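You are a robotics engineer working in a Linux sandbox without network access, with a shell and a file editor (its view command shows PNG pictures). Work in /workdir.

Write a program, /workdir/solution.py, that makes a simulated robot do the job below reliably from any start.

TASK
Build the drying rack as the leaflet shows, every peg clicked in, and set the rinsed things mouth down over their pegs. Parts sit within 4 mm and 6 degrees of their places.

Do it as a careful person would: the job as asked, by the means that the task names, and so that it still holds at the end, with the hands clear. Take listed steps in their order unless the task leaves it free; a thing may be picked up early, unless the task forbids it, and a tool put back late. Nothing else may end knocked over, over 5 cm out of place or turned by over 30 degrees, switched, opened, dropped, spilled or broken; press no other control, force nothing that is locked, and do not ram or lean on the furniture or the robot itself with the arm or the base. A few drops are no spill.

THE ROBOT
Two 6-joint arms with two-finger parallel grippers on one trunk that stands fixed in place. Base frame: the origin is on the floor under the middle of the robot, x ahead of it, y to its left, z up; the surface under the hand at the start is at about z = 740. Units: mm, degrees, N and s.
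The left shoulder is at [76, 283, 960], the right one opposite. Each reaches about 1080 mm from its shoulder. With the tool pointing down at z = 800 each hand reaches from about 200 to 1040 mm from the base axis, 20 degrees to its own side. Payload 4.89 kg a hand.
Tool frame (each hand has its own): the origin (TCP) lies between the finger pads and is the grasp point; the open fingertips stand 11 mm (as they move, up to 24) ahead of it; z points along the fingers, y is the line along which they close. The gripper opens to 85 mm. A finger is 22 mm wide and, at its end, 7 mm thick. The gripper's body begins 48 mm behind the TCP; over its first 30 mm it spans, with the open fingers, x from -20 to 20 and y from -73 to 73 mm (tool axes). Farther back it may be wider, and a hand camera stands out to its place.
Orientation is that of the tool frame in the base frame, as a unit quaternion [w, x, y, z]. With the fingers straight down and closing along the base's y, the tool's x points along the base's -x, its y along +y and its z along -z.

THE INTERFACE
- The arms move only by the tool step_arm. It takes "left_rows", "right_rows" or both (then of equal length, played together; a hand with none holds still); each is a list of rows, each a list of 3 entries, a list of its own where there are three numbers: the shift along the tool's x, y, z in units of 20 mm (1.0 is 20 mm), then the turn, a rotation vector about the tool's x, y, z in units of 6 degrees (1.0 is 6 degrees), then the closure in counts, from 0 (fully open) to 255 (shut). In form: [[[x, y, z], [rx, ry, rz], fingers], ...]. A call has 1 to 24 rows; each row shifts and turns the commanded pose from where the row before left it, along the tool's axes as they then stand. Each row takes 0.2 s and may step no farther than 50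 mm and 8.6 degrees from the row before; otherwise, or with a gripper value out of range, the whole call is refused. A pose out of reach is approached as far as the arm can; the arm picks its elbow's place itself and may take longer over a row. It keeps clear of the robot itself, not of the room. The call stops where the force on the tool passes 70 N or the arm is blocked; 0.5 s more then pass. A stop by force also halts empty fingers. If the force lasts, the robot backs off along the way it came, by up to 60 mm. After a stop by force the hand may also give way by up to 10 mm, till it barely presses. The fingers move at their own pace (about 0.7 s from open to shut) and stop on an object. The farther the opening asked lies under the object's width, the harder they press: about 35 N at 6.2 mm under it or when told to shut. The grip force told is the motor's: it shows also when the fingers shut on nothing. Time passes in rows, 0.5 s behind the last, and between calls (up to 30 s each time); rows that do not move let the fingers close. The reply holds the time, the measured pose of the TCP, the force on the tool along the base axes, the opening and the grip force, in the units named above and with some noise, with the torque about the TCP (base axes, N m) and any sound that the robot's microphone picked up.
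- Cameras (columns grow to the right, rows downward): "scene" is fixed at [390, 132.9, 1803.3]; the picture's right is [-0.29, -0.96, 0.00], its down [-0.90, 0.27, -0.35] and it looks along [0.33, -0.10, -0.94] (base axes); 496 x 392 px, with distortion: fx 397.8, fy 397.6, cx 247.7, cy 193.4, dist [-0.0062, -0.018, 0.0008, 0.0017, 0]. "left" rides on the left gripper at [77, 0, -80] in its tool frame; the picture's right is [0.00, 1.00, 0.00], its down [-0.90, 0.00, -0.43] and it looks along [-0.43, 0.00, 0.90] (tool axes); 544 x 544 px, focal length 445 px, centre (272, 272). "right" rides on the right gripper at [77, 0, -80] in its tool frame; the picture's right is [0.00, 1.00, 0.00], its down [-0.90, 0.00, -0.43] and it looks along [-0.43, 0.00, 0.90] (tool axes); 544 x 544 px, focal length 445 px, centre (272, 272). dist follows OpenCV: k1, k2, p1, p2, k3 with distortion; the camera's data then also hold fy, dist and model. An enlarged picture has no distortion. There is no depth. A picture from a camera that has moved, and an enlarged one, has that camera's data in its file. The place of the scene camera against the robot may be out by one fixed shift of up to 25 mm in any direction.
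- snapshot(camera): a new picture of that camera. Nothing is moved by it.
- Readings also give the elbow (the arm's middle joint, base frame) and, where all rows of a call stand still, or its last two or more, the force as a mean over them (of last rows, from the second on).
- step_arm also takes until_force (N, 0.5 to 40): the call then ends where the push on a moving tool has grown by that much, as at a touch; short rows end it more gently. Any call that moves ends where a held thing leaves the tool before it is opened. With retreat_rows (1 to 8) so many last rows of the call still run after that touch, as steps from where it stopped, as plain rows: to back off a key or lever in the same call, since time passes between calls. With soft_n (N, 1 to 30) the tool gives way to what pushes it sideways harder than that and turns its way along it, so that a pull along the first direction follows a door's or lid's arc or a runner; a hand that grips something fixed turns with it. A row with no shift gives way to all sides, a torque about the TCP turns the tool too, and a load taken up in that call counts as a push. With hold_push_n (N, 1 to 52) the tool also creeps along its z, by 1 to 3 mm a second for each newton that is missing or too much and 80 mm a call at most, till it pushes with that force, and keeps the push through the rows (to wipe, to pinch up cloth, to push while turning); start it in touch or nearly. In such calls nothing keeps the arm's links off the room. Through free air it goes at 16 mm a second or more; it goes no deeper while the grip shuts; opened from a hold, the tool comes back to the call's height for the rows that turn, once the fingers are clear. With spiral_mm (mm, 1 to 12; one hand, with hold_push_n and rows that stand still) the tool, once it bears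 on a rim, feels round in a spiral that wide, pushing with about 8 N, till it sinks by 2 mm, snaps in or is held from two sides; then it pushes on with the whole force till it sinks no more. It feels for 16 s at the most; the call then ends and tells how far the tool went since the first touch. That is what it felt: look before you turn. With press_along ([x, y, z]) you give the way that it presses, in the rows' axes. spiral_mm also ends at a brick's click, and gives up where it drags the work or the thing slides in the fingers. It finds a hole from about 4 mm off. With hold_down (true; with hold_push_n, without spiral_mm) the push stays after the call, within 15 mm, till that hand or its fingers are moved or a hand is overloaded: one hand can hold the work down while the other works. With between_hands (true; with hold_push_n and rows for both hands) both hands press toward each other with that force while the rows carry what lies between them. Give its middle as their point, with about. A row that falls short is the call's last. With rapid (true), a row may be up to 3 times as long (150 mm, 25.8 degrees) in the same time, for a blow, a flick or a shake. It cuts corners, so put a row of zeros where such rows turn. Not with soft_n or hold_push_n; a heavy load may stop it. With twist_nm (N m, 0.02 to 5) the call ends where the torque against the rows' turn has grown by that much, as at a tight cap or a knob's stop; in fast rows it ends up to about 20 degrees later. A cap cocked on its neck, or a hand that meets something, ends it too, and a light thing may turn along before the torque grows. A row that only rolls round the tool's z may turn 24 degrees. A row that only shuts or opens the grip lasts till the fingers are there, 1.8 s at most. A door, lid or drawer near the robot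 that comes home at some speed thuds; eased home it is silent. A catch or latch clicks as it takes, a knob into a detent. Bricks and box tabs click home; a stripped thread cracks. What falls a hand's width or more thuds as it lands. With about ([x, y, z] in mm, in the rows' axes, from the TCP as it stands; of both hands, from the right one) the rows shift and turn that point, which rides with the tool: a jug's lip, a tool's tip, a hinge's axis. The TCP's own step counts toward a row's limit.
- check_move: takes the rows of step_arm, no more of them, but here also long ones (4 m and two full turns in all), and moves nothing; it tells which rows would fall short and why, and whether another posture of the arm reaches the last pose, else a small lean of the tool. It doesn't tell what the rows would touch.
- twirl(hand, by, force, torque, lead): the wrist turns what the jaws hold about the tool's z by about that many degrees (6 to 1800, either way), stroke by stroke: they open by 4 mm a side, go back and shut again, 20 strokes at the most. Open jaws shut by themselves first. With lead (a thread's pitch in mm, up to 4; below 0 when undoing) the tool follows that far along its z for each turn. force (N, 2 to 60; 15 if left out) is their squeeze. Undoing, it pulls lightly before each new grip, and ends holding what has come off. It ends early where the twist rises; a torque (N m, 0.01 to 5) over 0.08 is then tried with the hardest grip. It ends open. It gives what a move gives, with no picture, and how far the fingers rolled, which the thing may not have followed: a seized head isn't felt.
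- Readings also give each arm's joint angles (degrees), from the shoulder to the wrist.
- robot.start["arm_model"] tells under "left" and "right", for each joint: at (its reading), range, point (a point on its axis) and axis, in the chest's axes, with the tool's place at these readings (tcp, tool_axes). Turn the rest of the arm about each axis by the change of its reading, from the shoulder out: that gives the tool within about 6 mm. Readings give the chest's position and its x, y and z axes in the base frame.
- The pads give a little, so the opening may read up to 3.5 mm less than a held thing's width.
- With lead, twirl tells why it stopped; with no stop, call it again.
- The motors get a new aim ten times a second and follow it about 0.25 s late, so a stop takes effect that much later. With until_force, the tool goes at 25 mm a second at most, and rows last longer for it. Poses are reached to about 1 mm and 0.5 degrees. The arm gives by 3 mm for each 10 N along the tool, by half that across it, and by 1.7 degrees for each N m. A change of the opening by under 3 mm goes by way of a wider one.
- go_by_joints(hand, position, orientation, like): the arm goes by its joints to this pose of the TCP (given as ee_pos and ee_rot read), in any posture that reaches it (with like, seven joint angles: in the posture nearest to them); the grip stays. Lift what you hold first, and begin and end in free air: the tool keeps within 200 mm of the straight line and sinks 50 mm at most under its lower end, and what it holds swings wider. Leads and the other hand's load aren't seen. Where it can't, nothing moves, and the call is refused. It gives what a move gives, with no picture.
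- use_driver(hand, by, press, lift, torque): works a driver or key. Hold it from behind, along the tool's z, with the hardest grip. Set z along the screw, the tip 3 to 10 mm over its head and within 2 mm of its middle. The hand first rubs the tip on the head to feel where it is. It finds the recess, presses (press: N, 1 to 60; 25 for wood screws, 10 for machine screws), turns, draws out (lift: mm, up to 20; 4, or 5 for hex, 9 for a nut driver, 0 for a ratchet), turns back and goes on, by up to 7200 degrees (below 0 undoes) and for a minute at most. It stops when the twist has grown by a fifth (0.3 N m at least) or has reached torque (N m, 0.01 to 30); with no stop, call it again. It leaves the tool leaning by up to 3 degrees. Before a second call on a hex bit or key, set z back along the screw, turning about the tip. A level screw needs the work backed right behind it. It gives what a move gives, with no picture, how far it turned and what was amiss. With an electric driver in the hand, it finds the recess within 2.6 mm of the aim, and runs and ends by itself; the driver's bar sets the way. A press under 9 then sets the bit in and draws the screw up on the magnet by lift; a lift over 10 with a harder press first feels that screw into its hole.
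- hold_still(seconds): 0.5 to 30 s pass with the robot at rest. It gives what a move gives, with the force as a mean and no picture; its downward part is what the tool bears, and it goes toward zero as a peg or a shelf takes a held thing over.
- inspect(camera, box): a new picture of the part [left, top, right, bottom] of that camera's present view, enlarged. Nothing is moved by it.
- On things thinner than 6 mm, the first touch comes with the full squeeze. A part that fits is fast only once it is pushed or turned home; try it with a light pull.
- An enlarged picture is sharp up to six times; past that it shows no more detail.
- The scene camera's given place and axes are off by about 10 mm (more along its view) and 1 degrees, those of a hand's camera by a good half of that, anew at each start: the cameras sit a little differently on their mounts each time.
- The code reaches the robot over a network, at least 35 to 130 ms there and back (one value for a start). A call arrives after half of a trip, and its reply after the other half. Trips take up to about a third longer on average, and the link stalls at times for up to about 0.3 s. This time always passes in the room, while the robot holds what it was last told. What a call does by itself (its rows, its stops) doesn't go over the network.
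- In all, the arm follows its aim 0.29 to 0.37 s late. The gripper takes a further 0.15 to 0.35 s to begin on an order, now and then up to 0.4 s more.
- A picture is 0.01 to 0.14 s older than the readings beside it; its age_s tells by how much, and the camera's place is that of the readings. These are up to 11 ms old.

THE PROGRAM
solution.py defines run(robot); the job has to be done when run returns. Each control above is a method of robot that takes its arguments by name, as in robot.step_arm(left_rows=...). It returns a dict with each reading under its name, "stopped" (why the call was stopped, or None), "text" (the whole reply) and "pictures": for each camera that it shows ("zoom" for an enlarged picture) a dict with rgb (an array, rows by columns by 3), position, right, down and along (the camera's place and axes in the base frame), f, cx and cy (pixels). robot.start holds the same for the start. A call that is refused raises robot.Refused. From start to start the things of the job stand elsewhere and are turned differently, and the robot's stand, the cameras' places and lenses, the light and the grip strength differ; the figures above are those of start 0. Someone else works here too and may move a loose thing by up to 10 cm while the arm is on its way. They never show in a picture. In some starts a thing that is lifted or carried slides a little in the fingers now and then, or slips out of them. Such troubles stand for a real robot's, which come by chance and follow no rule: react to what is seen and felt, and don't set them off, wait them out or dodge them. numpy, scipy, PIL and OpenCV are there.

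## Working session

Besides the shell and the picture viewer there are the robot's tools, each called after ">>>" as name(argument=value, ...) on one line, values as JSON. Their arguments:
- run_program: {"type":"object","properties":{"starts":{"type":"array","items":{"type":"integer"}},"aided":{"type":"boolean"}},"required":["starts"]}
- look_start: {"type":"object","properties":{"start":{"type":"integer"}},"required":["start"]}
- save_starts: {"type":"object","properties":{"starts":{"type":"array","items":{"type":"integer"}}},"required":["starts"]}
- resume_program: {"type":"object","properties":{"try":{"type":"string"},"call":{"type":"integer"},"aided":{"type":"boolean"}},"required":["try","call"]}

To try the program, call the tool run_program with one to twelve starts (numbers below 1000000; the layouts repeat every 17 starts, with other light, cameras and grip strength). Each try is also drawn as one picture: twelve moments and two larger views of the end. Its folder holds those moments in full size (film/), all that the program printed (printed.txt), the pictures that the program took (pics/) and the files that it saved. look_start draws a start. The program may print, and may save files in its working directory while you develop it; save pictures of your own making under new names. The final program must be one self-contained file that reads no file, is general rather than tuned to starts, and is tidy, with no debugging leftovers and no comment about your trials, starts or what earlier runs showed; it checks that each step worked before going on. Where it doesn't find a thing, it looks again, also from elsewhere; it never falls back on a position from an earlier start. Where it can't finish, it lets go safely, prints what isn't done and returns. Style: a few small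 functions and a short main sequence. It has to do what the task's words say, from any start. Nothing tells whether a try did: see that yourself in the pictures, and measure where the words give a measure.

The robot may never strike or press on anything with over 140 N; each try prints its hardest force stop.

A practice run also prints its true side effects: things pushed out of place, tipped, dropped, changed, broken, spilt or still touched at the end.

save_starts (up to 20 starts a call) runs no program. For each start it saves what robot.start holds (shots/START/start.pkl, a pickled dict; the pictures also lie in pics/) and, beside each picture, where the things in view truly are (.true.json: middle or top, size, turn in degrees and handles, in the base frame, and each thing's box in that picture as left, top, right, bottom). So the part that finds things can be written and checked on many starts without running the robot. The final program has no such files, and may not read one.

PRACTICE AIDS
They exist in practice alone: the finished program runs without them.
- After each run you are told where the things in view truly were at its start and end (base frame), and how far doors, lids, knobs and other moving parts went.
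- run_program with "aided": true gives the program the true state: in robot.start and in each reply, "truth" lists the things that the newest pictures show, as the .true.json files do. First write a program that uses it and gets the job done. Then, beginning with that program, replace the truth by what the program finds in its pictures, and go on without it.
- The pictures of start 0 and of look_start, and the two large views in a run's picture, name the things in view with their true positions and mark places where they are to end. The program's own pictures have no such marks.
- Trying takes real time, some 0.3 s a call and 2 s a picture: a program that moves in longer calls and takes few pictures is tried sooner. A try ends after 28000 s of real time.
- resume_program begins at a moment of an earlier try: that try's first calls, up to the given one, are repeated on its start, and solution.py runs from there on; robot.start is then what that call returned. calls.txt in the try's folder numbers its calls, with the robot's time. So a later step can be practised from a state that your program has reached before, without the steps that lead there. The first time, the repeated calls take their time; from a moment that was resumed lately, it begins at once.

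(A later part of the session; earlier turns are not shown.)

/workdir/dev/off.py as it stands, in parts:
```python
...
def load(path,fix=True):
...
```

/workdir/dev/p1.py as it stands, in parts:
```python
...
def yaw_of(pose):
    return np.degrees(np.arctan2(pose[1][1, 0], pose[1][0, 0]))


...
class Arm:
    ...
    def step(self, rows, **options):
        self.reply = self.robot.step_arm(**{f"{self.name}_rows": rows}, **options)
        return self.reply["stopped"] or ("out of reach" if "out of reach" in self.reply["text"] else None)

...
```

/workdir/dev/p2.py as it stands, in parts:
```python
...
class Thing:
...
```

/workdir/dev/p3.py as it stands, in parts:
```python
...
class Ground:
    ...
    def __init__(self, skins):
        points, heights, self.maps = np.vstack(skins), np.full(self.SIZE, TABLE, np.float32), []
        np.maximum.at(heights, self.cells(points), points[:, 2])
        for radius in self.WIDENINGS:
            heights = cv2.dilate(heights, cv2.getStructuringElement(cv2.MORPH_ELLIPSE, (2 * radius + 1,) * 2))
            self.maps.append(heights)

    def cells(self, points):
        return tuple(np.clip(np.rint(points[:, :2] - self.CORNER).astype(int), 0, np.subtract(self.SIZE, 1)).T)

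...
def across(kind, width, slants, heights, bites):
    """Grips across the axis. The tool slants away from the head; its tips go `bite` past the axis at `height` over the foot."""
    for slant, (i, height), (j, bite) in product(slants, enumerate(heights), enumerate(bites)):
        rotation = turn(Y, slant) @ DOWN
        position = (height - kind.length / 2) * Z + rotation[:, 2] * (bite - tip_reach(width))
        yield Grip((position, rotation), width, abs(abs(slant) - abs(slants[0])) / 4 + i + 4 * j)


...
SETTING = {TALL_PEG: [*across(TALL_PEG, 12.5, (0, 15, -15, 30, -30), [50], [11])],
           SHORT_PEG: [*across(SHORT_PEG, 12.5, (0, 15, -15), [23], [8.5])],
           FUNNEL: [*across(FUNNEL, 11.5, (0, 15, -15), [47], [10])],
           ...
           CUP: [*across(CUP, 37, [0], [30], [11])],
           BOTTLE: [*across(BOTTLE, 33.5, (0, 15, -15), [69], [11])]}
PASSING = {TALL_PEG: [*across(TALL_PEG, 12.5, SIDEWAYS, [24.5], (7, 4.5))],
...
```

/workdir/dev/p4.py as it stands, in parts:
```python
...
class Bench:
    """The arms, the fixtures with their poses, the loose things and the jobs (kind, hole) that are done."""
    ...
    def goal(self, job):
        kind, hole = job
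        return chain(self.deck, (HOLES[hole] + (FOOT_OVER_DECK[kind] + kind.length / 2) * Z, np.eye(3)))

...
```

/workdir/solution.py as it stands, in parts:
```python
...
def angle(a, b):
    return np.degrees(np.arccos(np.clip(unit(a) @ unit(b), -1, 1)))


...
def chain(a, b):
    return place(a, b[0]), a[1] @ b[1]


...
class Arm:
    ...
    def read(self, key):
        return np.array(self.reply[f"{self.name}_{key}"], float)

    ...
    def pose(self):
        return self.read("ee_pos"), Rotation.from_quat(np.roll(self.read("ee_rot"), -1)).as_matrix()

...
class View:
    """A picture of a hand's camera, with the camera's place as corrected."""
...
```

```bash
cd /workdir && cat > dev/log.py <<'EOF'


# ================================================================ dev-only logging
import pickle as _pk, time as _time, functools as _ft, traceback as _tb
np.set_printoptions(precision=1, suppress=True, linewidth=220)
LOG = dict(n=0, t=0.0, depth=0, truth=[], f=open('log.txt', 'w'), states={}, views=[], tag='')
KN = {'tall peg': TALL_PEG, 'short peg': SHORT_PEG, 'yellow funnel': FUNNEL, 'lens pot': POT, 'measuring cup': CUP, 'rinsed bottle': BOTTLE}
KK = {k.name: k for k in KN.values()}
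def L(*a):
    print(f"{LOG['n']:4d} {LOG['t']:5.0f}s " + ' ' * LOG['depth'] + ' '.join(str(x) for x in a), file=LOG['f'], flush=True)
class Spy:
    def __init__(s, robot):
        s._r, s.start, s.Refused = robot, robot.start, robot.Refused
        LOG['truth'] = robot.start.get('truth') or []
    def __getattr__(s, name):
        f = getattr(s._r, name)
        def call(**k):
            try:
                r = f(**k)
            except s.Refused as e:
                L('REFUSED', name, e); raise
            LOG['n'] += 1
            LOG['t'] = r.get('t', LOG['t'])
            if r.get('truth'): LOG['truth'] = r['truth']
            if name == 'step_arm':
                h = 'left' if 'left_rows' in k else 'right'
                o = {a: b for a, b in k.items() if 'rows' not in a and a != 'press_along'}
                extra = [l for l in r['text'].split('\n') if l and not l.startswith(('t:', 'left_', 'right_', 'chest', 'truth'))]
                if r['stopped'] or 'hold_push_n' in o or any(w in r['text'] for w in ('heard', 'out of reach')):
                    L('  >', h, o, np.array(r[h + '_ee_pos']), 'F', np.array(r[h + '_ft_force']), 'gap', r[h + '_finger_gap'], '|', ' '.join(extra)[:330])
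                elif VERBOSE:
                    L('  .', h, len(k[h + '_rows']), o, np.array(r[h + '_ee_pos']), 'F', np.array(r[h + '_ft_force']), 'gap', r[h + '_finger_gap'])
            return r
        return call
VERBOSE = True
def tr(kind, p):
    c = [t for t in LOG['truth'] if KN.get(t['name']) is kind]
    if not c: return 'no truth'
    t = min(c, key=lambda t: np.linalg.norm(np.array(t['centre']) - p))
    return f"err {p - np.array(t['centre'])} ttilt {t['tilt']}"
def tdeck(pose):
    c = [t for t in LOG['truth'] if t['name'] == 'peg deck']
    s = f"deck {pose[0]} yaw {yaw_of(pose):.1f} tilt {angle(pose[1][:, 2], Z):.1f}"
    return s + (f" | true {c[0]['centre']} {c[0]['yaw']} {c[0]['tilt']}" if c else '')
def th(t): return f"{t.kind.name} {t.pose[0]} tilt {angle(t.axis, Z):.0f} {tr(t.kind, t.pose[0])}"
def st(s):
    if not s or s.arm is None: return 'None'
    return f"{s.arm.name} w{s.worth:.0f} at {s.pose[0]} tilt {angle(s.pose[1][:, 2], -Z):.0f} gap {s.gap} cost {s.grip.cost:.0f}"
def wrap(name, before=None, after=None):
    f = globals()[name]
    @_ft.wraps(f)
    def g(*a, **k):
        L(name, before(*a, **k) if before else ''); LOG['depth'] += 1; old = LOG['tag']; LOG['tag'] = name; t0 = _time.process_time()
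        try:
            r = f(*a, **k)
        except Trouble as e:
            L('!!', name, e); raise
        finally:
            LOG['depth'] -= 1; LOG['tag'] = old
        if after: L(' =', after(r, *a, **k), f'cpu {_time.process_time() - t0:.1f}')
        return r
    globals()[name] = g
def held(arm): return f"{arm.name} held {arm.held.pose[0]} ax {arm.held.axis * 57.3} {th(Thing(arm.held.kind, chain(arm.pose, arm.held.pose)))} gap {arm.read('finger_gap')}"
def state(b):
    return dict(deck=b.deck, home=b.deck_home, fix=[b.fixtures.get(s) for s in (BAR_TRAY, PLAIN_TRAY, LEAFLET)], loose=[(t.kind.name, t.pose) for t in b.loose],
                done=[(k.name, h) for k, h in b.done], arms=[(a.gap, a.lens, a.balance) for a in b.arms], start={k: b.arms[0].robot.start[k] for k in ('chest position', 'arm_model')}, n=LOG['n'])
def dump():
    _pk.dump(dict(states=LOG['states'], views=LOG['views']), open('log.pkl', 'wb'))
def keep(b, step, *a, **k):
    LOG['states'][LOG['n']] = state(b); dump()
    return f"{step.__name__} {a and (a[0][0].name, a[0][1])}"
_V = View.__init__
def _init(self, picture, arm):
    _V(self, picture, arm); self.n = LOG['n']
    LOG['views'].append(dict(n=LOG['n'], tag=LOG['tag'], hand=arm.name, lens=arm.lens, balance=arm.balance, truth=LOG['truth'], pose=arm.pose,
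                             held=[a.held and (a.held.kind.name, a.held.pose, a.pose) for a in LOG['bench'].arms], pic={k: v for k, v in picture.items() if k != 'rgb'}))
View.__init__ = _init
_B = Bench.__init__
def _binit(self, robot):
    if RESUME: robot.start = {**RESUME['start'], **robot.start}
    _B(self, robot); LOG['bench'] = self
    if RESUME:
        s = RESUME; LOG['n'] = s['n']
        self.deck, self.deck_home = s['deck'], s['home']
        self.fixtures = {k: p for k, p in zip((BAR_TRAY, PLAIN_TRAY, LEAFLET), s['fix']) if p}
        self.loose = [Thing(KK[n], p) for n, p in s['loose']]; self.done = [(KK[n], h) for n, h in s['done']]
        for a, v in zip(self.arms, s['arms']): a.gap, a.lens, a.balance = v
Bench.__init__ = _binit
RESUME = None
ONLY = None
_persist = persist
def persist(bench, step, *a, **k):
    if RESUME and (step is seat_deck and bench.deck or step is survey and bench.fixtures or step is install and a[0] in bench.done): return
    if ONLY and step is install and JOBS.index(a[0]) not in ONLY: return
    return _persist(bench, step, *a, **k)
wrap('persist', keep)
wrap('seat_deck'); wrap('free_hands')
wrap('calibrate', None, lambda r, arm, v: f"{arm.name} {len(v)} lens {np.round(arm.lens, 2).tolist()} {tdeck(r)}")
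wrap('sight_drip_tray', None, lambda r, arm: f"{r and (r[0], round(yaw_of(r), 1))} {[(t['centre'], t['yaw']) for t in LOG['truth'] if t['name'] == 'drip tray']}")
wrap('carry_deck')
wrap('survey', None, lambda r, b: tdeck(b.deck) + ''.join(f"\n        {t.kind.name} {t.pose[0]} tilt {angle(t.axis, Z):.0f}" for t in b.loose) + ''.join(f"\n        fix {p[0]} {yaw_of(p):.0f}" for p in b.fixtures.values()))
wrap('examine', lambda b, t: f"{t.kind.name} {t.pose[0]}", lambda r, b, t: f"{th(t)} rated {t.rated(r):.2f}")
wrap('plan', None, lambda r, *a: f"{st(r[0])} -> {st(r[1])}")
wrap('pick')
wrap('take', lambda arm, t, g: th(t), lambda r, arm, *a: held(arm))
wrap('check_hold', None, lambda r, arm, *a: held(arm))
wrap('hand_over'); wrap('put_down'); wrap('set_on_rack'); wrap('press_peg', lambda arm, seat: f"seat {seat[0]}"); wrap('lower_onto_peg', lambda arm, seat, f: f"seat {seat[0]}"); wrap('let_go')
wrap('follow_deck', None, lambda r, b, v: tdeck(b.deck))
wrap('verify', None, lambda r, b, arm, job: th(Thing(job[0], b.goal(job))))
_rated = Thing.rated
def rated(self, views):
    r = _rated(self, views)
    if LOG['tag'] in ('pick', 'check_hold', 'verify'): L('   rated', f"{r:.2f}", th(self))
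    return r
Thing.rated = rated
_run = run
def run(robot):
    try:
        _run(Spy(robot))
    except BaseException:
        L(_tb.format_exc()); raise
    finally:
        L('END'); dump()
EOF
cat > mk.sh <<'EOF'
#!/bin/bash
# mk.sh: with logging; mk.sh clean; mk.sh resume RUNDIR CALL [python]; mk.sh extra 'python'
cd /workdir
cat dev/p[0-9].py > solution.py
[ "$1" = clean ] && exit
cat dev/log.py >> solution.py
if [ "$1" = resume ]; then
python3 - "$2" "$3" >> solution.py <<'PY'
import sys,pickle,base64
s=pickle.load(open(f'/workdir/runs/{sys.argv[1]}/log.pkl','rb'))['states'][int(sys.argv[2])]
print('import base64\nRESUME=_pk.loads(base64.b64decode(%r))'%base64.b64encode(pickle.dumps(s)))
PY
echo "$4" >> solution.py
fi
[ "$1" = extra ] && echo "$2" >> solution.py
python3 -m py_compile solution.py
EOF
chmod +x mk.sh
python3 - <<'EOF'
import re
p='/workdir/dev/p3.py'; s=open(p).read()
s=s.replace("""        np.maximum.at(heights, self.cells(points), points[:, 2])
""","""        np.maximum.at(heights, self.cells(points), points[:, 2])
        heights = cv2.morphologyEx(heights, cv2.MORPH_CLOSE, np.ones((3, 3)))
""")
s=s.replace("across(SHORT_PEG, 12.5, (0, 15, -15), [23], [8.5])","across(SHORT_PEG, 12.5, (0, 15, -15, 28, -28), [23], [8.5])")
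s=s.replace("across(BOTTLE, 33.5, (0, 15, -15), [69], [11])","across(BOTTLE, 33.5, (0, 15, -15, 30, -30), [69], [11])")
open(p,'w').write(s)
EOF
./mk.sh
```

```text
(no output)
```

>>> run_program(starts=[0,4,7], aided=true)

```text
start 0: the program ran to its end; ended at 691 s after 369 calls; force stops 0; side effects: none; picture: runs/017_start0/film.png
truly, at the start (base frame, mm): drip tray middle [665.0, -38.0, 748.0], turned -90.0 degrees; peg deck middle [615.0, 349.0, 765.0], turned -58.0 degrees; rinsed bottle middle [445.0, -407.0, 780.0], turned -134.0 degrees; rinsed bottle middle [878.0, -382.0, 780.0], turned -49.0 degrees; rinsed bottle middle [483.0, -270.0, 780.0], turned 140.0 degrees; rinsed bottle middle [798.0, -321.0, 784.0], turned 43.0 degrees; measuring cup middle [495.0, 12.0, 761.0], turned -170.0 degrees; yellow funnel middle [696.0, -399.0, 772.0], turned 33.0 degrees; lens pot middle [694.0, -283.0, 762.0], turned -43.0 degrees; tall peg middle [841.0, 439.0, 771.0], turned 168.0 degrees; tall peg middle [684.0, 143.0, 775.0], turned -65.0 degrees; tall peg middle [646.0, 116.0, 771.0], turned -172.0 degrees; tall peg middle [773.0, -146.0, 771.0], turned 44.0 degrees; short peg middle [850.0, 300.0, 756.0], turned -59.0 degrees; short peg middle [890.0, 357.0, 756.0], turned 41.0 degrees; short peg middle [817.0, 381.0, 768.0], turned 80.0 degrees
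truly, at the end (base frame, mm): drip tray middle [669.0, -34.0, 748.0], turned -90.0 degrees; peg deck middle [670.0, -33.0, 763.0], turned -90.0 degrees; rinsed bottle middle [445.0, -407.0, 780.0], turned -134.0 degrees; rinsed bottle middle [878.0, -382.0, 780.0], turned -49.0 degrees; rinsed bottle middle [483.0, -270.0, 780.0], turned 140.0 degrees; rinsed bottle middle [798.0, -321.0, 784.0], turned 43.0 degrees; measuring cup middle [495.0, 12.0, 761.0], turned -170.0 degrees; yellow funnel middle [696.0, -399.0, 772.0], turned 33.0 degrees; lens pot middle [694.0, -283.0, 762.0], turned -43.0 degrees; tall peg middle [841.0, 439.0, 771.0], turned 168.0 degrees; tall peg middle [684.0, 143.0, 775.0], turned -65.0 degrees; tall peg middle [715.0, 57.0, 784.0], turned 175.0 degrees; tall peg middle [773.0, -146.0, 771.0], turned 44.0 degrees; short peg middle [850.0, 300.0, 756.0], turned -59.0 degrees; short peg middle [890.0, 357.0, 756.0], turned 41.0 degrees; short peg middle [817.0, 381.0, 768.0], turned 80.0 degrees
Trouble: the tall peg does not sit in its place.
Trouble: the tall peg does not sit in its place.
Trouble: the tall peg does not sit in its place.
Trouble: the tall peg does not sit in its place.
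Gave up: the tall peg does not sit in its place. Not done: tall peg, tall peg, tall peg, tall peg, short peg, short peg, short peg, bottle, bottle, bottle, bottle, cup, funnel, pot.

start 4: the program ran to its end; ended at 720 s after 377 calls; force stops 0; side effects: dry peg on the floor; dry peg on the floor; picture: runs/017_start4/film.png
truly, at the start (base frame, mm): drip tray middle [477.0, -132.0, 748.0], turned -2.0 degrees; peg deck middle [562.0, 240.0, 765.0], turned 159.0 degrees; rinsed bottle middle [683.0, -341.0, 784.0], turned 52.0 degrees; rinsed bottle middle [740.0, -321.0, 784.0], turned -5.0 degrees; rinsed bottle middle [688.0, -493.0, 784.0], turned 1.0 degrees; rinsed bottle middle [666.0, -422.0, 784.0], turned 92.0 degrees; measuring cup middle [481.0, -290.0, 761.0], turned -74.0 degrees; yellow funnel middle [961.0, -438.0, 768.0], turned 55.0 degrees; lens pot middle [602.0, -424.0, 762.0], turned -98.0 degrees; tall peg middle [842.0, 330.0, 771.0], turned 23.0 degrees; tall peg middle [596.0, 103.0, 775.0], turned -159.0 degrees; tall peg middle [829.0, 117.0, 771.0], turned -44.0 degrees; tall peg middle [534.0, 83.0, 775.0], turned 129.0 degrees; short peg middle [893.0, 224.0, 756.0], turned -58.0 degrees; short peg middle [710.0, 350.0, 756.0], turned -43.0 degrees; short peg middle [714.0, -114.0, 756.0], turned -150.0 degrees
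truly, at the end (base frame, mm): drip tray middle [480.0, -134.0, 748.0], turned -2.0 degrees; peg deck middle [481.0, -135.0, 763.0], turned -2.0 degrees; rinsed bottle middle [683.0, -341.0, 784.0], turned 52.0 degrees; rinsed bottle middle [740.0, -321.0, 784.0], turned -5.0 degrees; rinsed bottle middle [688.0, -493.0, 784.0], turned 1.0 degrees; rinsed bottle middle [666.0, -422.0, 784.0], turned 92.0 degrees; measuring cup middle [481.0, -290.0, 761.0], turned -74.0 degrees; yellow funnel middle [961.0, -438.0, 768.0], turned 55.0 degrees; lens pot middle [602.0, -424.0, 762.0], turned -98.0 degrees; tall peg middle [543.0, 41.0, 751.0], turned -16.0 degrees; tall peg middle [330.0, -74.0, 749.0], turned 33.0 degrees; short peg middle [893.0, 224.0, 756.0], turned -58.0 degrees; short peg middle [710.0, 350.0, 756.0], turned -43.0 degrees; short peg middle [714.0, -114.0, 756.0], turned -150.0 degrees; job tray middle [685.0, -413.0, 746.0], turned -78.0 degrees
Trouble: the tall peg does not sit in its place.
Trouble: the tall peg does not sit in its place.
Trouble: the tall peg does not sit in its place.
Trouble: stopped in row 16 (left hand): the held thing left the tool; the commanded pose is now the measured one.
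Gave up: stopped in row 16 (left hand): the held thing left the tool; the commanded pose is now the measured one. Not done: tall peg, tall peg, tall peg, tall peg, short peg, short peg, short peg, bottle, bottle, bottle, bottle, cup, funnel, pot.

start 7: the program ran to its end; ended at 63 s after 37 calls; force stops 0; side effects: none; picture: runs/017_start7/film.png
truly, at the start (base frame, mm): drip tray middle [665.0, -138.0, 748.0], turned -90.0 degrees; peg deck middle [585.0, 226.0, 765.0], turned -27.0 degrees; rinsed bottle middle [663.0, -568.0, 780.0], turned 61.0 degrees; rinsed bottle middle [492.0, -167.0, 780.0], turned -123.0 degrees; rinsed bottle middle [875.0, -439.0, 780.0], turned -66.0 degrees; measuring cup middle [406.0, -327.0, 761.0], turned -28.0 degrees; yellow funnel middle [516.0, -313.0, 768.0], turned 23.0 degrees; lens pot middle [601.0, -425.0, 762.0], turned -167.0 degrees; tall peg middle [751.0, 351.0, 771.0], turned -12.0 degrees; tall peg middle [895.0, 178.0, 771.0], turned -137.0 degrees; tall peg middle [820.0, 176.0, 771.0], turned 91.0 degrees; tall peg middle [539.0, -3.0, 771.0], turned -127.0 degrees; short peg middle [867.0, 310.0, 756.0], turned -26.0 degrees; short peg middle [769.0, -83.0, 756.0], turned 29.0 degrees; short peg middle [877.0, 124.0, 756.0], turned 112.0 degrees; job tray middle [685.0, -413.0, 746.0], turned 0.0 degrees
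truly, at the end (base frame, mm): drip tray middle [665.0, -138.0, 748.0], turned -90.0 degrees; peg deck middle [585.0, 226.0, 765.0], turned -27.0 degrees; rinsed bottle middle [663.0, -568.0, 780.0], turned 61.0 degrees; rinsed bottle middle [492.0, -167.0, 780.0], turned -123.0 degrees; rinsed bottle middle [847.0, -578.0, 780.0], turned -19.0 degrees; rinsed bottle middle [875.0, -439.0, 780.0], turned -66.0 degrees; measuring cup middle [406.0, -327.0, 761.0], turned -28.0 degrees; yellow funnel middle [516.0, -313.0, 768.0], turned 23.0 degrees; lens pot middle [601.0, -425.0, 762.0], turned -167.0 degrees; tall peg middle [751.0, 351.0, 771.0], turned -12.0 degrees; tall peg middle [895.0, 178.0, 771.0], turned -137.0 degrees; tall peg middle [820.0, 176.0, 771.0], turned 91.0 degrees; tall peg middle [539.0, -3.0, 771.0], turned -127.0 degrees; short peg middle [867.0, 310.0, 756.0], turned -26.0 degrees; short peg middle [769.0, -83.0, 756.0], turned 29.0 degrees; short peg middle [877.0, 124.0, 756.0], turned 112.0 degrees
Trouble: the drip tray does not show whole.
Trouble: out of reach.
Trouble: out of reach.
Trouble: out of reach.
Gave up: out of reach. Not done: deck, tall peg, tall peg, tall peg, tall peg, short peg, short peg, short peg, bottle, bottle, bottle, bottle, cup, funnel, pot.
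```

```bash
cd /workdir; head -150 runs/017_start0/log.txt | cut -c1-260
```

```text
   0     0s persist seat_deck ()
   0     0s  seat_deck 
   1     3s     . right 13 {} [ 428.8 -540.2 1048.6] F [ 0.   0.2 -0.7] gap 85.2
   2     5s     . left 4 {} [ 545.1  270.3 1062. ] F [-0.1  0.7  0.5] gap 85.4
   4     9s     . left 19 {} [624.  328.6 920.8] F [0.3 0.4 0.2] gap 85.4
   6    14s     . left 18 {} [514.6 456.2 915.1] F [-0.2 -0.1  0.1] gap 85.4
   8    16s     . left 10 {} [605.5 372.  955.5] F [ 0.  -0.8  0.7] gap 85.4
  10    22s     . left 24 {} [648.9 217.1 934.6] F [-0.3  0.2 -0.5] gap 85.4
  11    23s     . left 4 {} [653.7 197.9 930.8] F [0.2 0.6 0. ] gap 85.4
  13    26s     . left 8 {} [611.5 332.7 957.4] F [-0.3  0.1  0.2] gap 85.4
  15    30s     . left 20 {} [579.  491.6 932.6] F [-0.1 -0.3 -0.8] gap 85.4
  17    32s     . left 3 {} [ 579.8  491.8 1039.2] F [0.5 0.4 0.9] gap 85.4
  17    32s   calibrate 
  17    32s    = left 6 lens [-1.82, 1.23, 3.84, -0.14, -0.18, 0.57] deck [614.9 349.1 762.5] yaw -57.9 tilt 0.9 | true [615.0, 349.0, 765.0] -58.0 1 cpu 0.2
  17    32s   sight_drip_tray 
  18    36s      . left 17 {} [ 519.2   -8.2 1060.2] F [-0.2  0.1  0.7] gap 85.4
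  20    38s      . left 9 {} [ 670.6  -40.3 1011.2] F [0.1 0.1 0.1] gap 85.4
  21    38s    = (array([664.9, -37.6, 740. ]), np.float64(90.0)) [([665.0, -38.0, 748.0], -90.0)] cpu 0.1
  21    38s   carry_deck 
  22    42s      . left 15 {} [621.6 349.8 960.9] F [0.2 0.5 0.1] gap 85.4
  24    44s      . left 3 {} [621.1 353.9 842.4] F [-0.4  0.2 -0.2] gap 34.7
  25    47s      . left 1 {'until_force': 10} [620.6 350.7 795.9] F [ 0.3 -0.1 -0.6] gap 34.7
  26    48s      . left 1 {'until_force': 6} [621.2 352.8 791. ] F [ 0.6 -0.3  0.7] gap 34.7
  27    48s      . left 1 {'until_force': 6} [621.5 354.  790.1] F [ 0.2 -0.2  0.2] gap 34.7
  28    49s      . left 1 {'until_force': 6} [621.  351.8 791.2] F [-0.3  0.2 -0.7] gap 34.7
  29    50s      . left 1 {'until_force': 6} [621.2 353.  790.1] F [-0.8 -0.7  0. ] gap 34.7
  30    52s      . left 1 {} [621.4 353.2 790.1] F [ 0.5 -0.7 -0.5] gap 8.0
  31    53s      . left 3 {} [620.2 351.4 810.4] F [ 0.4  0.4 -1.1] gap 8.0
  32    58s      . left 24 {} [669.2 -37.1 840.8] F [-0.4  0.4 -1.6] gap 8.0
  33    59s      . left 1 {} [670.  -37.9 816.5] F [-0.1 -0.1 -1.1] gap 8.0
  34    60s      . left 1 {'until_force': 4} [670.8 -36.8 807.9] F [ 0.2 -0.3 -1.6] gap 8.0
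  35    61s      . left 1 {'until_force': 4} [673.1 -37.5 808. ] F [-1.4  0.  -1.3] gap 8.0
  36    62s      . left 1 {'until_force': 4} [671.6 -37.9 806.4] F [ 0.3 -0.2 -2. ] gap 8.0
  37    63s      . left 1 {'until_force': 4} [672.  -38.  807.4] F [ 0.4  0.4 -2.6] gap 8.0
  38    64s      . left 1 {'until_force': 4} [672.  -38.  806.7] F [ 0.6  0.  -1.7] gap 8.0
  39    65s      . left 1 {'until_force': 4} [672.2 -37.9 799.9] F [ 0.7  0.6 -2.9] gap 8.0
  40    65s      . left 1 {'until_force': 4} [672.3 -38.  800.4] F [ 0.2  0.8 -1.6] gap 8.0
  41    66s      . left 1 {'until_force': 4} [672.7 -36.8 800.6] F [ 1.2  0.7 -1.8] gap 8.0
  42    67s      . left 1 {'until_force': 4} [671.3 -37.5 799.6] F [ 0.3 -0.3 -1.5] gap 8.0
  43    68s      . left 1 {'until_force': 5} [671.3 -37.3 789.9] F [-0.2 -0.3 -1.8] gap 8.0
  44    69s      > left {'until_force': 5} [671.5 -37.5 788.1] F [-0.6 -0.1 -0.4] gap 8.0 | left joints allow a turn about the tool's z of: [110.0, -230.0] stopped in row 1 (left hand): the force on the tool changed by as much as was asked; the commanded pose 
  44    69s    let_go 
  45    71s       . left 1 {} [671.4 -37.5 788. ] F [ 0.1 -0.5 -1. ] gap 35.2
  46    72s       . left 3 {} [671.6 -37.8 799.7] F [-0.8  0.1  0.8] gap 35.2
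  47    73s       . left 3 {} [671.5 -36.7 867.9] F [ 0.4  0.1 -0.2] gap 35.2
  48    78s     . left 19 {} [ 428.   539.7 1048.5] F [0.6 0.6 0.4] gap 85.1
  49    83s     . right 22 {} [665.6 -11.  915.6] F [ 0.  -0.5  1. ] gap 85.2
  51    87s     . right 15 {} [ 623.4 -172.6  912.6] F [ 0.1  0.  -0.5] gap 85.2
  53    89s     . right 9 {} [668.1 -58.  949.6] F [0.9 0.6 0.2] gap 85.2
  55    95s     . right 24 {} [639.5 112.9 929.8] F [0.2 0.2 0.5] gap 85.2
  56    96s     . right 2 {} [638.4 121.3 928.7] F [ 0.8 -0.9  0.4] gap 85.2
  58    98s     . right 8 {} [655.3 -18.9 951.3] F [-0.6  0.1 -0.6] gap 85.2
  60   103s     . right 19 {} [ 696.1 -179.2  927.5] F [0.2 0.2 0.5] gap 85.2
  62   104s     . right 3 {} [ 696.5 -178.4 1040.9] F [-0.3 -0.2 -0.1] gap 85.2
  62   104s   calibrate 
  62   104s    = right 6 lens [-7.31, -4.7, 3.31, -0.27, -0.65, -0.12] deck [665.8 -38.3 759.9] yaw -90.2 tilt 0.0 | true [665.0, -38.0, 763.0] -90.0 0 cpu 0.2
  62   104s persist survey ()
  62   104s  survey 
  63   107s     . right 12 {} [ 404.7 -103.7 1059.8] F [-0.4  0.3  0.1] gap 85.2
  65   110s     . right 7 {} [ 417.3 -254.  1060.3] F [ 0.7 -0.5  0.4] gap 85.2
  67   112s     . right 9 {} [ 414.5 -449.5 1059.9] F [ 0.  -0.4  0.9] gap 85.2
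  69   114s     . right 6 {} [ 386.8 -574.2 1061.9] F [-1.  -0.3  0.6] gap 85.2
  71   116s     . right 5 {} [ 561.3 -593.4 1059.7] F [-0.4 -0.3  0.8] gap 85.2
  73   118s     . right 6 {} [ 553.8 -422.2 1059.7] F [-0.5 -0.5  0.6] gap 85.2
  75   120s     . right 6 {} [ 575.9 -275.3 1061.1] F [ 0.4  0.3 -0.4] gap 85.2
  77   122s     . right 6 {} [ 592.2 -104.1 1059.7] F [ 0.6 -0.2 -0.3] gap 85.2
  79   123s     . right 5 {} [ 743.7 -114.2 1058.7] F [ 0.7 -0.2  0. ] gap 85.2
  81   125s     . right 5 {} [ 751.2 -268.  1060.6] F [-0.3  0.4  1.1] gap 85.2
  83   127s     . right 5 {} [ 740.  -414.3 1060.4] F [-0.9 -0.7  0.4] gap 85.2
  85   129s     . right 5 {} [ 736.3 -587.9 1058.9] F [0.3 0.  0. ] gap 85.2
  87   131s     . right 8 {} [ 427.6 -540.8 1047.7] F [ 0.   0.9 -0.1] gap 85.2
  88   132s     . left 3 {} [ 403.7  492.7 1058.7] F [ 0.3  0.3 -0.2] gap 85.1
  90   135s     . left 9 {} [ 416.2  320.2 1061.2] F [-0.2  0.1 -0.7] gap 85.1
  92   137s     . left 7 {} [ 384.1  173.4 1056.8] F [-0.3  0.1 -0.6] gap 85.1
  94   139s     . left 6 {} [ 388.4    5.9 1061.5] F [ 0.2 -0.2  0.4] gap 85.1
  96   141s     . left 5 {} [ 563.5  -25.1 1062.6] F [ 0.1 -0.4 -0.1] gap 85.1
  98   142s     . left 5 {} [ 583.4  151.6 1061.4] F [ 0.8  0.4 -0.4] gap 85.1
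 100   144s     . left 6 {} [ 567.   317.1 1058.4] F [ 0.2 -0.1  0.3] gap 85.1
 102   146s     . left 6 {} [ 573.4  491.7 1059.4] F [-0.3 -0.6 -0.3] gap 85.1
 104   148s     . left 5 {} [ 730.4  517.  1058.4] F [ 0.1  1.1 -0.2] gap 85.1
 106   150s     . left 6 {} [ 721.8  334.4 1062.2] F [ 0.3 -0.4  0.2] gap 85.1
 108   152s     . left 5 {} [ 739.3  179.4 1060.5] F [ 0.7 -0.2 -0.2] gap 85.1
 110   154s     . left 6 {} [ 734.4   -7.1 1057.6] F [-0.5  0.7 -0.3] gap 85.1
 111   154s   = deck [665.6 -38.3 760. ] yaw -90.1 tilt 0.0 | true [665.0, -38.0, 763.0] -90.0 0
        tall peg [840.8 439.4 770.9] tilt 0
        tall peg [ 773.5 -146.1  770.6] tilt 0
        tall peg [646.  116.5 771.4] tilt 0
        tall peg [683.7 143.7 776.3] tilt 0
        short peg [849.9 300.4 756.6] tilt 0
        short peg [889.9 357.3 756.6] tilt 0
        short peg [816.6 381.3 768.6] tilt 0
        funnel [ 696.2 -398.3  771.6] tilt 0
        pot [ 694.5 -283.4  763.1] tilt 180
        bottle [ 798.3 -321.   784.4] tilt 180
        bottle [ 483.7 -270.5  779.2] tilt 180
        bottle [ 878.6 -382.3  779.9] tilt 180
        bottle [ 446.1 -407.1  778.8] tilt 180
        cup [495.2  11.8 760.7] tilt 180
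        fix [685.2 267.8 740. ] -102
        fix [ 685.3 -312.8  740. ] 102
        fix [858.1  -8.9 740. ] -92 cpu 38.4
 111   154s persist install ('tall peg', 0)
 111   154s  examine tall peg [646.  116.5 771.4]
 112   187s     . left 12 {} [552.8 165.  930.1] F [ 0.  -0.5 -0.1] gap 85.1
 114   192s     . left 20 {} [702.2 224.2 913.2] F [ 0.6  0.1 -0.2] gap 85.1
 115   192s   = tall peg [646.  116.2 771.3] tilt 0 err [-0.   0.2  0.3] ttilt 0 rated 0.85 cpu 0.6
 115   192s  plan 
 115   192s   = left w18 at [646.  116.2 803.5] tilt 0 gap 30.5 cost 0 -> left w18 at [709.8  51.6 815.2] tilt 0 gap 30.5 cost 0 cpu 0.5
 115   192s  pick 
 116   198s     . left 23 {} [645.7 116.6 885.3] F [ 0.8  0.9 -0.1] gap 31.3
 117   198s      rated 0.86 tall peg [646.  116.3 771.4] tilt 0 err [0.  0.3 0.4] ttilt 0
 117   198s      rated 0.86 tall peg [646.  116.3 771.5] tilt 0 err [0.  0.3 0.5] ttilt 0
 117   198s      rated 0.62 tall peg [646.  116.3 771.4] tilt 0 err [0.  0.3 0.4] ttilt 0
 117   198s   take tall peg [646.  116.3 771.4] tilt 0 err [0.  0.3 0.4] ttilt 0
 118   202s      . left 2 {'until_force': 8} [648.3 117.2 810. ] F [ 0.3 -0.2  0. ] gap 31.3
 119   203s      . left 1 {'until_force': 5} [645.4 114.9 804.9] F [ 0.7  0.2 -0.1] gap 31.3
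 120   204s      . left 1 {'until_force': 5} [646.1 116.8 803.6] F [-0.8  0.2 -0.3] gap 31.3
 121   205s      . left 1 {'until_force': 5} [645.3 116.1 803.4] F [-0.3  0.3  0.6] gap 31.3
 122   206s      . left 1 {'until_force': 5} [645.6 116.9 803.4] F [ 0.4  0.7 -0.1] gap 31.3
 123   207s      . left 1 {} [645.6 116.9 803.5] F [ 0.6 -0.5  0. ] gap 12.3
 123   207s    = left held [-0.4 -0.  32. ] ax [  0.    0.  -57.3] tall peg [646.  116.9 771.5] tilt 0 err [ 0.  -0.1  0.5] ttilt 1 gap 12.3 cpu 0.0
 124   208s    . left 4 {} [645.7 116.9 832.3] F [ 0.5 -0.4  0.1] gap 12.3
 124   208s  set_on_rack 
 125   210s     . left 7 {} [709.6  50.8 939.7] F [-0.4  0.   0.4] gap 12.3
 126   210s   follow_deck 
 126   210s    = deck [665.6 -38.1 760. ] yaw -90.1 tilt 0.0 | true [665.0, -38.0, 763.0] -90.0 0 cpu 0.0
 126   210s   check_hold 
 127   210s       rated 0.57 tall peg [720.3  46.7 892. ] tilt 10 err [ 10.3  -3.3 -15. ] ttilt 1
 127   210s       rated 0.57 tall peg [720.3  46.7 891.9] tilt 10 err [ 10.3  -3.3 -15.1] ttilt 1
 127   210s       rated 0.57 tall peg [720.3  46.7 892. ] tilt 10 err [ 10.3  -3.3 -15. ] ttilt 1
 127   210s       rated 0.57 tall peg [720.3  46.7 892. ] tilt 10 err [ 10.3  -3.3 -15. ] ttilt 1
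 127   210s       rated 0.39 tall peg [710.   50.7 907.7] tilt 0 err [0.  0.7 0.7] ttilt 1
 127   210s    = left held [-11.4  -0.2  47.7] ax [-10.5  -0.2 -56.3] tall peg [720.3  46.7 892. ] tilt 10 err [ 10.3  -3.3 -15. ] ttilt 1 gap 12.3 cpu 0.1
 128   212s     . left 4 {} [691.7  59.3 849. ] F [-0.6  0.6  0.5] gap 12.3
 129   213s     . left 1 {'until_force': 4} [690.1  59.  839.2] F [-0.3  0.   0. ] gap 12.3
 130   214s     . left 1 {'until_force': 4} [691.1  58.8 839.5] F [-0.4 -0.2  0.1] gap 12.3
 131   215s     . left 1 {'until_force': 4} [691.5  59.3 838.5] F [ 0.2 -0.1 -0.1] gap 12.3
 132   216s     . left 1 {'until_force': 4} [691.6  59.7 839.3] F [ 0.  -0.1  0.1] gap 12.3
 133   217s     . left 1 {'until_force': 4} [691.1  58.7 838.1] F [0.2 0.5 0.3] gap 12.3
 133   217s   press_peg seat [691.1  59.  827.8]
 134   220s      > left {'hold_push_n': 16} [691.8  57.6 822. ] F [ 0.2 -0.9 16.3] gap 12.3 | left joints allow a turn about the tool's z of: [170.0, -170.0]
 135   233s      > left {'hold_push_n': 22, 'spiral_mm': 3} [691.8  57.8 815. ] F [-0.9  0.2  1.2] gap 12.3 | left joints allow a turn about the tool's z of: [170.0, -170.0] the left tool went since the first touch: [-0.2, 0.2, -6.9] stopped in row 10 (left ha
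 136   236s      > left {'hold_push_n': 32} [692.4  57.4 810.6] F [-5.2  2.7 30.7] gap 12.3 | left joints allow a turn about the tool's z of: [170.0, -170.0]
 136   236s   let_go 
 137   238s      . left 1 {} [692.7  57.1 810.9] F [-0.1  0.3  0. ] gap 31.1
 138   239s      . left 3 {} [690.1  59.2 805.4] F [-0.3 -0.5 -0.2] gap 31.1
 139   241s      . left 3 {} [677.8  62.9 872.4] F [-0.5  0.4  0.2] gap 31.1
 139   241s  verify 
 140   243s     . left 6 {} [618.  104.4 937.8] F [-0.3 -0.5 -0.3] gap 84.5
 142   248s     . left 21 {} [761.9 145.8 937.9] F [-0.6 -0.4 -0.6] gap 84.5
```

View /workdir/runs/017_start0/film.png

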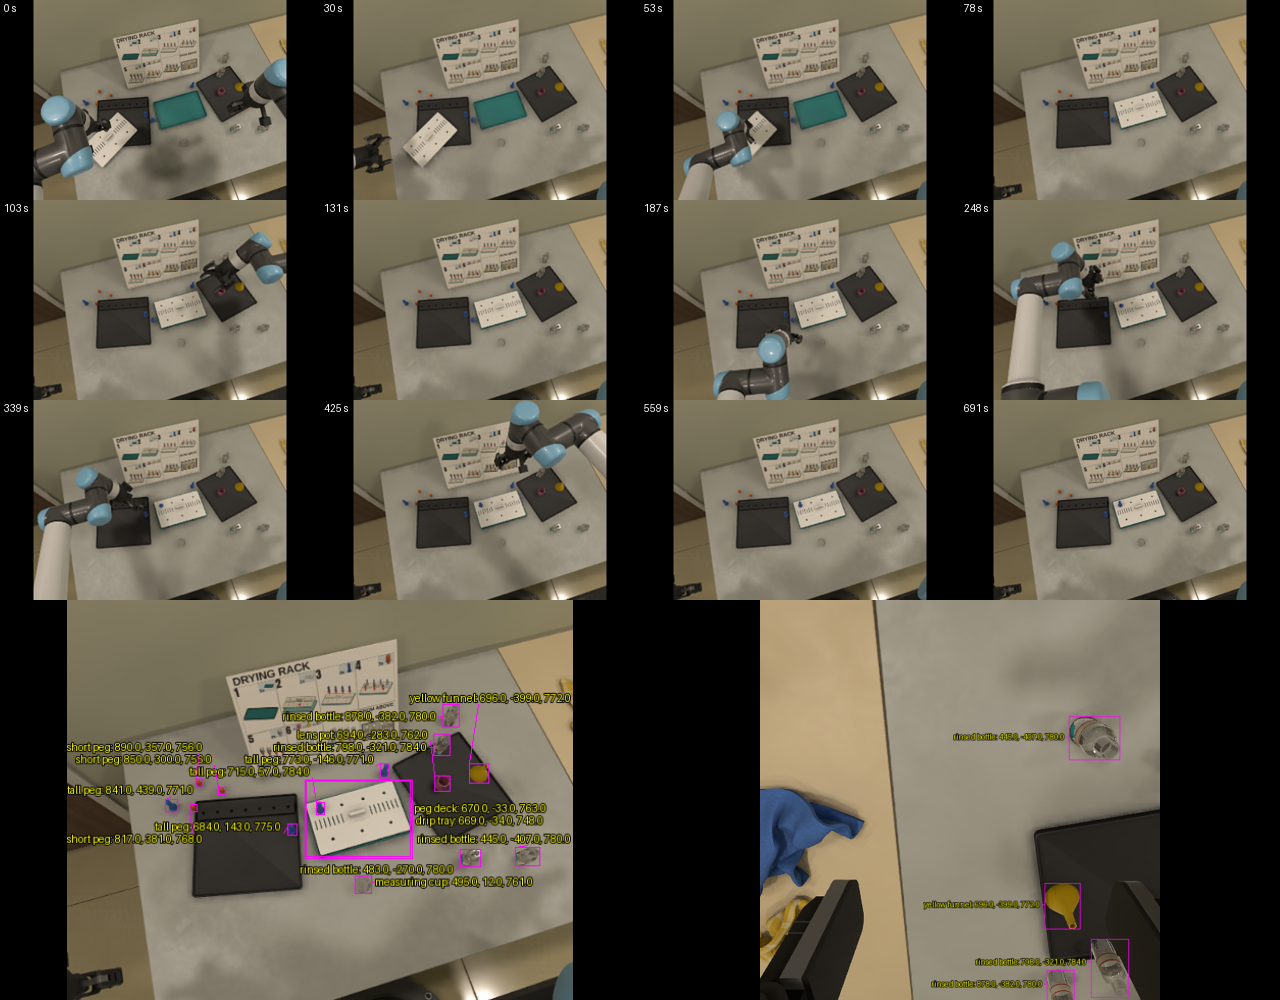

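```bash
cd /workdir && grep -v '^ *[0-9]* *[0-9]*s *\. ' runs/017_start0/log.txt | sed -n '58,130p' | cut -c1-330; echo; cut -c1-400 runs/017_start7/log.txt | tail -32
```

```text
 139   241s  verify 
 143   248s      rated 0.16 tall peg [707.6  52.6 789.3] tilt 0 err [ 4.6 -0.4  2.3] ttilt 15
 143   248s      rated 0.74 tall peg [703.   53.7 787.9] tilt 14 err [0.  0.7 0.9] ttilt 15
 143   248s      rated 0.74 tall peg [703.   53.7 787.9] tilt 14 err [0.  0.7 0.9] ttilt 15
 143   248s   !! verify the tall peg does not sit in its place
 143   248s  free_hands 
 144   253s  survey 
 193   304s   = deck [666.4 -38.1 760. ] yaw -90.2 tilt 0.0 | true [666.0, -38.0, 763.0] -90.0 0
        tall peg [ 773.5 -146.1  770.5] tilt 0
        tall peg [840.8 439.4 770.6] tilt 0
        tall peg [683.7 143.5 776.2] tilt 0
        tall peg [703.6  53.7 786.7] tilt 15
        short peg [849.8 300.3 756.6] tilt 0
        short peg [889.9 357.3 756.5] tilt 0
        short peg [816.8 381.3 768.4] tilt 0
        funnel [ 696.5 -398.5  771.5] tilt 0
        pot [ 694.3 -283.5  763.1] tilt 180
        bottle [ 483.6 -270.5  779.2] tilt 180
        bottle [ 798.4 -320.9  783.9] tilt 180
        bottle [ 446.  -407.2  778.8] tilt 180
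        bottle [ 878.6 -382.4  779.7] tilt 180
        cup [495.2  12.  761.2] tilt 180
        fix [685.2 267.7 740. ] -102
        fix [ 685.4 -312.8  740. ] 102
        fix [858.2  -8.6 740. ] -92 cpu 36.5
 193   304s  examine tall peg [703.6  53.7 786.7]
 197   343s   = tall peg [703.1  53.7 788. ] tilt 15 err [0.1 0.7 1. ] ttilt 15 rated 0.89 cpu 0.8
 197   343s  plan 
 197   343s   = left w14 at [695.   55.4 819.1] tilt 15 gap 30.5 cost 0 -> left w18 at [710.8  51.7 815.2] tilt 0 gap 30.5 cost 0 cpu 0.5
 197   343s  pick 
 199   350s      rated 0.24 tall peg [708.   52.6 789. ] tilt 0 err [ 5.  -0.4  2. ] ttilt 15
 199   350s      rated 0.88 tall peg [703.1  53.9 788.1] tilt 14 err [0.1 0.9 1.1] ttilt 15
 199   350s      rated 0.66 tall peg [703.1  53.9 788.1] tilt 14 err [0.1 0.9 1.1] ttilt 15
 199   350s   take tall peg [703.1  53.9 788.1] tilt 14 err [0.1 0.9 1.1] ttilt 15
 205   358s    = left held [ 0.   0.  32.5] ax [  0.    0.  -57.3] tall peg [702.6  52.6 788. ] tilt 14 err [-0.4 -0.4  1. ] ttilt 15 gap 12.3 cpu 0.0
 206   360s  set_on_rack 
 208   361s   follow_deck 
 208   361s    = deck [666.8 -36.3 760. ] yaw -90.2 tilt 0.0 | true [667.0, -37.0, 763.0] -90.0 0 cpu 0.0
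 208   361s   check_hold 
 209   361s       rated 0.59 tall peg [721.   49.2 895. ] tilt 10 err [  9.   -2.8 -13. ] ttilt 1
 209   361s       rated 0.56 tall peg [724.1  48.1 890.8] tilt 15 err [ 12.1  -3.9 -17.2] ttilt 1
 209   361s       rated 0.59 tall peg [721.   49.2 895. ] tilt 10 err [  9.   -2.8 -13. ] ttilt 1
 209   361s       rated 0.59 tall peg [721.   49.2 895. ] tilt 10 err [  9.   -2.8 -13. ] ttilt 1
 209   361s       rated 0.14 tall peg [711.8  51.7 909.1] tilt 0 err [-0.2 -0.3  1.1] ttilt 1
 209   361s    = left held [-9.5  0.8 46.5] ax [ -9.1  -1.5 -56.5] tall peg [721.   49.2 895. ] tilt 10 err [  9.   -2.8 -13. ] ttilt 1 gap 12.3 cpu 0.1
 214   367s   press_peg seat [695.4  59.6 827.4]
 215   369s      > left {'hold_push_n': 16} [695.8  59.4 823.3] F [ 0.2  0.2 15. ] gap 12.3 | left joints allow a turn about the tool's z of: [170.0, -170.0]
 216   382s      > left {'hold_push_n': 22, 'spiral_mm': 3} [699.9  59.8 816.2] F [ 0.4 -0.3  1.6] gap 12.3 | left joints allow a turn about the tool's z of: [170.0, -170.0] the left tool went since the first touch: [4.1, 0.6, -7.3] stopped in row 10 (left hand): it sank and bears again, or is held from two sides; the commanded 
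 217   385s      > left {'hold_push_n': 32} [703.6  58.5 806.2] F [ 1.7 -3.3 27.6] gap 12.3 | left joints allow a turn about the tool's z of: [170.0, -170.0] heard: snap
 217   385s   let_go 
 220   389s  verify 
 224   397s      rated 0.37 tall peg [710.5  54.6 784.7] tilt 0 err [ 1.5 -0.4  0.7] ttilt 5
 224   397s      rated 0.79 tall peg [709.3  55.7 784.7] tilt 5 err [0.3 0.7 0.7] ttilt 5
 224   397s      rated 0.79 tall peg [709.3  55.7 784.7] tilt 5 err [0.3 0.7 0.7] ttilt 5
 224   397s   !! verify the tall peg does not sit in its place
 224   397s  free_hands 
 226   405s  survey 
 275   456s   = deck [667.1 -36.1 760. ] yaw -90.2 tilt 0.0 | true [667.0, -36.0, 763.0] -90.0 0
        tall peg [ 773.6 -146.   770.5] tilt 0
        tall peg [841.  439.5 770.6] tilt 0
        tall peg [709.8  55.5 783.8] tilt 5
        tall peg [683.5 143.4 776.6] tilt 0
        short peg [889.8 357.4 756.5] tilt 0
        short peg [849.9 300.4 756.4] tilt 0
        short peg [816.5 381.4 768.6] tilt 0
        funnel [ 696.3 -398.3  772.1] tilt 0
        pot [ 694.5 -283.4  763.2] tilt 180
        bottle [ 483.7 -270.5  779. ] tilt 180
        bottle [ 446.  -407.1  779. ] tilt 180
        bottle [ 798.7 -320.8  783.8] tilt 180
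        bottle [ 878.9 -382.3  779.6] tilt 180
        cup [494.9  11.9 761.1] tilt 180
        fix [685.2 267.6 740. ] -102

  17    33s     . left 3 {} [ 589.4  365.1 1039.2] F [-0.1  0.6 -0.2] gap 85.3
  17    33s   calibrate 
  17    33s    = left 6 lens [1.23, -1.17, -0.49, 0.46, 0.39, 0.39] deck [584.6 226.4 761.5] yaw -26.8 tilt 0.6 | true [585.0, 226.0, 765.0] -27.0 1 cpu 0.2
  17    33s   sight_drip_tray 
  18    37s      . left 15 {} [ 520.8   -7.4 1060.8] F [-0.5  0.9 -0.3] gap 85.3
  20    40s      > left {} [ 641.2 -117.8 1023.3] F [ 0.2 -0.3  0.3] gap 85.3 | left hand out of reach, approached as far as the arm can: row 7 (row 7: joint 3 at its end (1 is at the shoulder); short by 15.0 mm and 3.0 degrees) left joints allow a turn about the tool's z of: [170.0, -170.0]
  21    41s      > left {} [ 641.1 -117.3 1021.7] F [ 0.   0.6 -0.5] gap 85.3 | left hand out of reach, approached as far as the arm can: row 1 (row 1: joint 3 at its end (1 is at the shoulder); short by 19.0 mm and 4.0 degrees) left joints allow a turn about the tool's z of: [170.0, -170.0]
  22    44s      . left 11 {} [ 425.2 -149.8 1060.4] F [ 0.2 -0.5  0.1] gap 85.3
  24    46s      > left {} [ 618.2 -145.6 1019.3] F [ 0.4  0.4 -0.4] gap 85.3 | left hand out of reach, approached as far as the arm can: row 9 (row 9: joint 3 at its end (1 is at the shoulder); short by 7.0 mm and 1.0 degrees) left joints allow a turn about the tool's z of: [170.0, -170.0]
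  25    48s      > left {} [ 618.2 -144.3 1019.3] F [-0.5  0.7  0.6] gap 85.3 | left hand out of reach, approached as far as the arm can: row 1 (row 1: joint 3 at its end (1 is at the shoulder); short by 15.0 mm and 3.0 degrees) left joints allow a turn about the tool's z of: [170.0, -170.0]
  26    50s      . left 8 {} [ 658.6 -146.  1059.1] F [0.2 0.7 0. ] gap 85.3
  28    52s      > left {} [ 661.5 -144.1 1040.6] F [-0.4 -0.9  0.8] gap 85.3 | left hand out of reach, approached as far as the arm can: row 4 (row 4: joint 3 at its end (1 is at the shoulder); short by 6.0 mm and 6.0 degrees) left joints allow a turn about the tool's z of: [190.0, -150.0]
  29    53s      > left {} [ 661.3 -144.  1039.6] F [-0.2 -0.4  0. ] gap 85.3 | left hand out of reach, approached as far as the arm can: row 1 (row 1: joint 3 at its end (1 is at the shoulder); short by 5.0 mm and 5.0 degrees) left joints allow a turn about the tool's z of: [190.0, -150.0]
  30    56s      . left 9 {} [ 455.1  131.3 1061. ] F [ 0.5  0.  -0.5] gap 85.3
  32    58s      > left {} [ 657.4  -82.8 1013.3] F [-0.4  0.6 -0.8] gap 85.3 | left hand out of reach, approached as far as the arm can: row 8 (row 8: joint 3 at its end (1 is at the shoulder); short by 15.0 mm and 2.0 degrees) left joints allow a turn about the tool's z of: [160.0, -180.0]
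  33    59s      > left {} [ 657.1  -82.7 1012.4] F [0.2 0.8 0.2] gap 85.3 | left hand out of reach, approached as far as the arm can: row 1 (row 1: joint 3 at its end (1 is at the shoulder); short by 17.0 mm and 2.0 degrees) left joints allow a turn about the tool's z of: [160.0, -180.0]
  33    59s    = None [([665.0, -138.0, 748.0], -90.0)] cpu 0.1
  33    59s   !! seat_deck the drip tray does not show whole
  33    59s  free_hands 
  34    60s     > left {} [ 655.8  -81.9 1021.1] F [ 0.   0.  -0.8] gap 85.3 | left hand out of reach, approached as far as the arm can: row 1 (row 1: joint 3 at its end (1 is at the shoulder); short by 29.0 mm and 0.0 degrees) left joints allow a turn about the tool's z of: [160.0, -180.0]
  34    60s   !! free_hands out of reach
  34    60s  free_hands 
  35    61s     > left {} [ 653.9  -80.5 1029.7] F [ 1.2 -0.1  0.1] gap 85.3 | left hand out of reach, approached as far as the arm can: row 1 (row 1: joint 3 at its end (1 is at the shoulder); short by 20.0 mm and 0.0 degrees) left joints allow a turn about the tool's z of: [160.0, -180.0]
  35    61s   !! free_hands out of reach
  35    61s  free_hands 
  36    62s     > left {} [ 652.6  -78.4 1038.8] F [-0.7  0.9  0.2] gap 85.3 | left hand out of reach, approached as far as the arm can: row 1 (row 1: joint 3 at its end (1 is at the shoulder); short by 12.0 mm and 0.0 degrees) left joints allow a turn about the tool's z of: [160.0, -180.0]
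  36    62s   !! free_hands out of reach
  36    62s  !! persist out of reach
  36    62s free_hands 
  37    63s    > left {} [ 651.5  -77.7 1045. ] F [-1.2 -0.9 -0.3] gap 85.3 | left hand out of reach, approached as far as the arm can: row 1 (row 1: joint 3 at its end (1 is at the shoulder); short by 7.0 mm and 0.0 degrees) left joints allow a turn about the tool's z of: [160.0, -180.0]
  37    63s  !! free_hands out of reach
  37    63s END
```

```bash
cd /workdir && cat dev/mont.py; ls runs/017_start0/pics | grep png | sed -n '38,52p'; python3 dev/mont.py 3 420 runs/017_start0/pics/117_*.png runs/017_start0/pics/126_*.png runs/017_start0/pics/127_*.png runs/017_start0/pics/141_*.png runs/017_start0/pics/143_*.png runs/017_start7/pics/019*.png
```

```text
import sys,cv2,numpy as np,glob
def mont(files,cols=3,size=500,out='/workdir/v/a.png',label=True):
    rows=(len(files)+cols-1)//cols
    c=np.zeros((rows*size,cols*size,3),np.uint8)
    for i,f in enumerate(files):
        im=cv2.imread(f) if isinstance(f,str) else f
        k=size/max(im.shape[:2]); im=cv2.resize(im,(int(im.shape[1]*k),int(im.shape[0]*k)),interpolation=cv2.INTER_AREA if k<1 else cv2.INTER_CUBIC)
        if label and isinstance(f,str): cv2.putText(im,f.split('/')[-1][:-4],(3,14),0,0.5,(0,255,255),1)
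        c[(i//cols)*size:(i//cols)*size+im.shape[0],(i%cols)*size:(i%cols)*size+im.shape[1]]=im
    cv2.imwrite(out,c)
if __name__=='__main__':
    mont(sys.argv[3:],int(sys.argv[1]),int(sys.argv[2]))
122_left.png
125_left.png
127_left.png
129_left.png
131_left.png
133_left.png
136_zoom.png
138_zoom.png
141_zoom.png
151_left.png
152_zoom.png
167_zoom.png
170_zoom.png
173_right.png
175_right.png[ WARN:0@0.007] global loadsave.cpp:275 findDecoder imread_('runs/017_start0/pics/117_*.png'): can't open/read file: check file path/integrity
Traceback (most recent call last):
  File "/workdir/dev/mont.py", line 12, in <module>
    mont(sys.argv[3:],int(sys.argv[1]),int(sys.argv[2]))
    ~~~~^^^^^^^^^^^^^^^^^^^^^^^^^^^^^^^^^^^^^^^^^^^^^^^^
  File "/workdir/dev/mont.py", line 7, in mont
    k=size/max(im.shape[:2]); im=cv2.resize(im,(int(im.shape[1]*k),int(im.shape[0]*k)),interpolation=cv2.INTER_AREA if k<1 else cv2.INTER_CUBIC)
               ^^^^^^^^
AttributeError: 'NoneType' object has no attribute 'shape'
```

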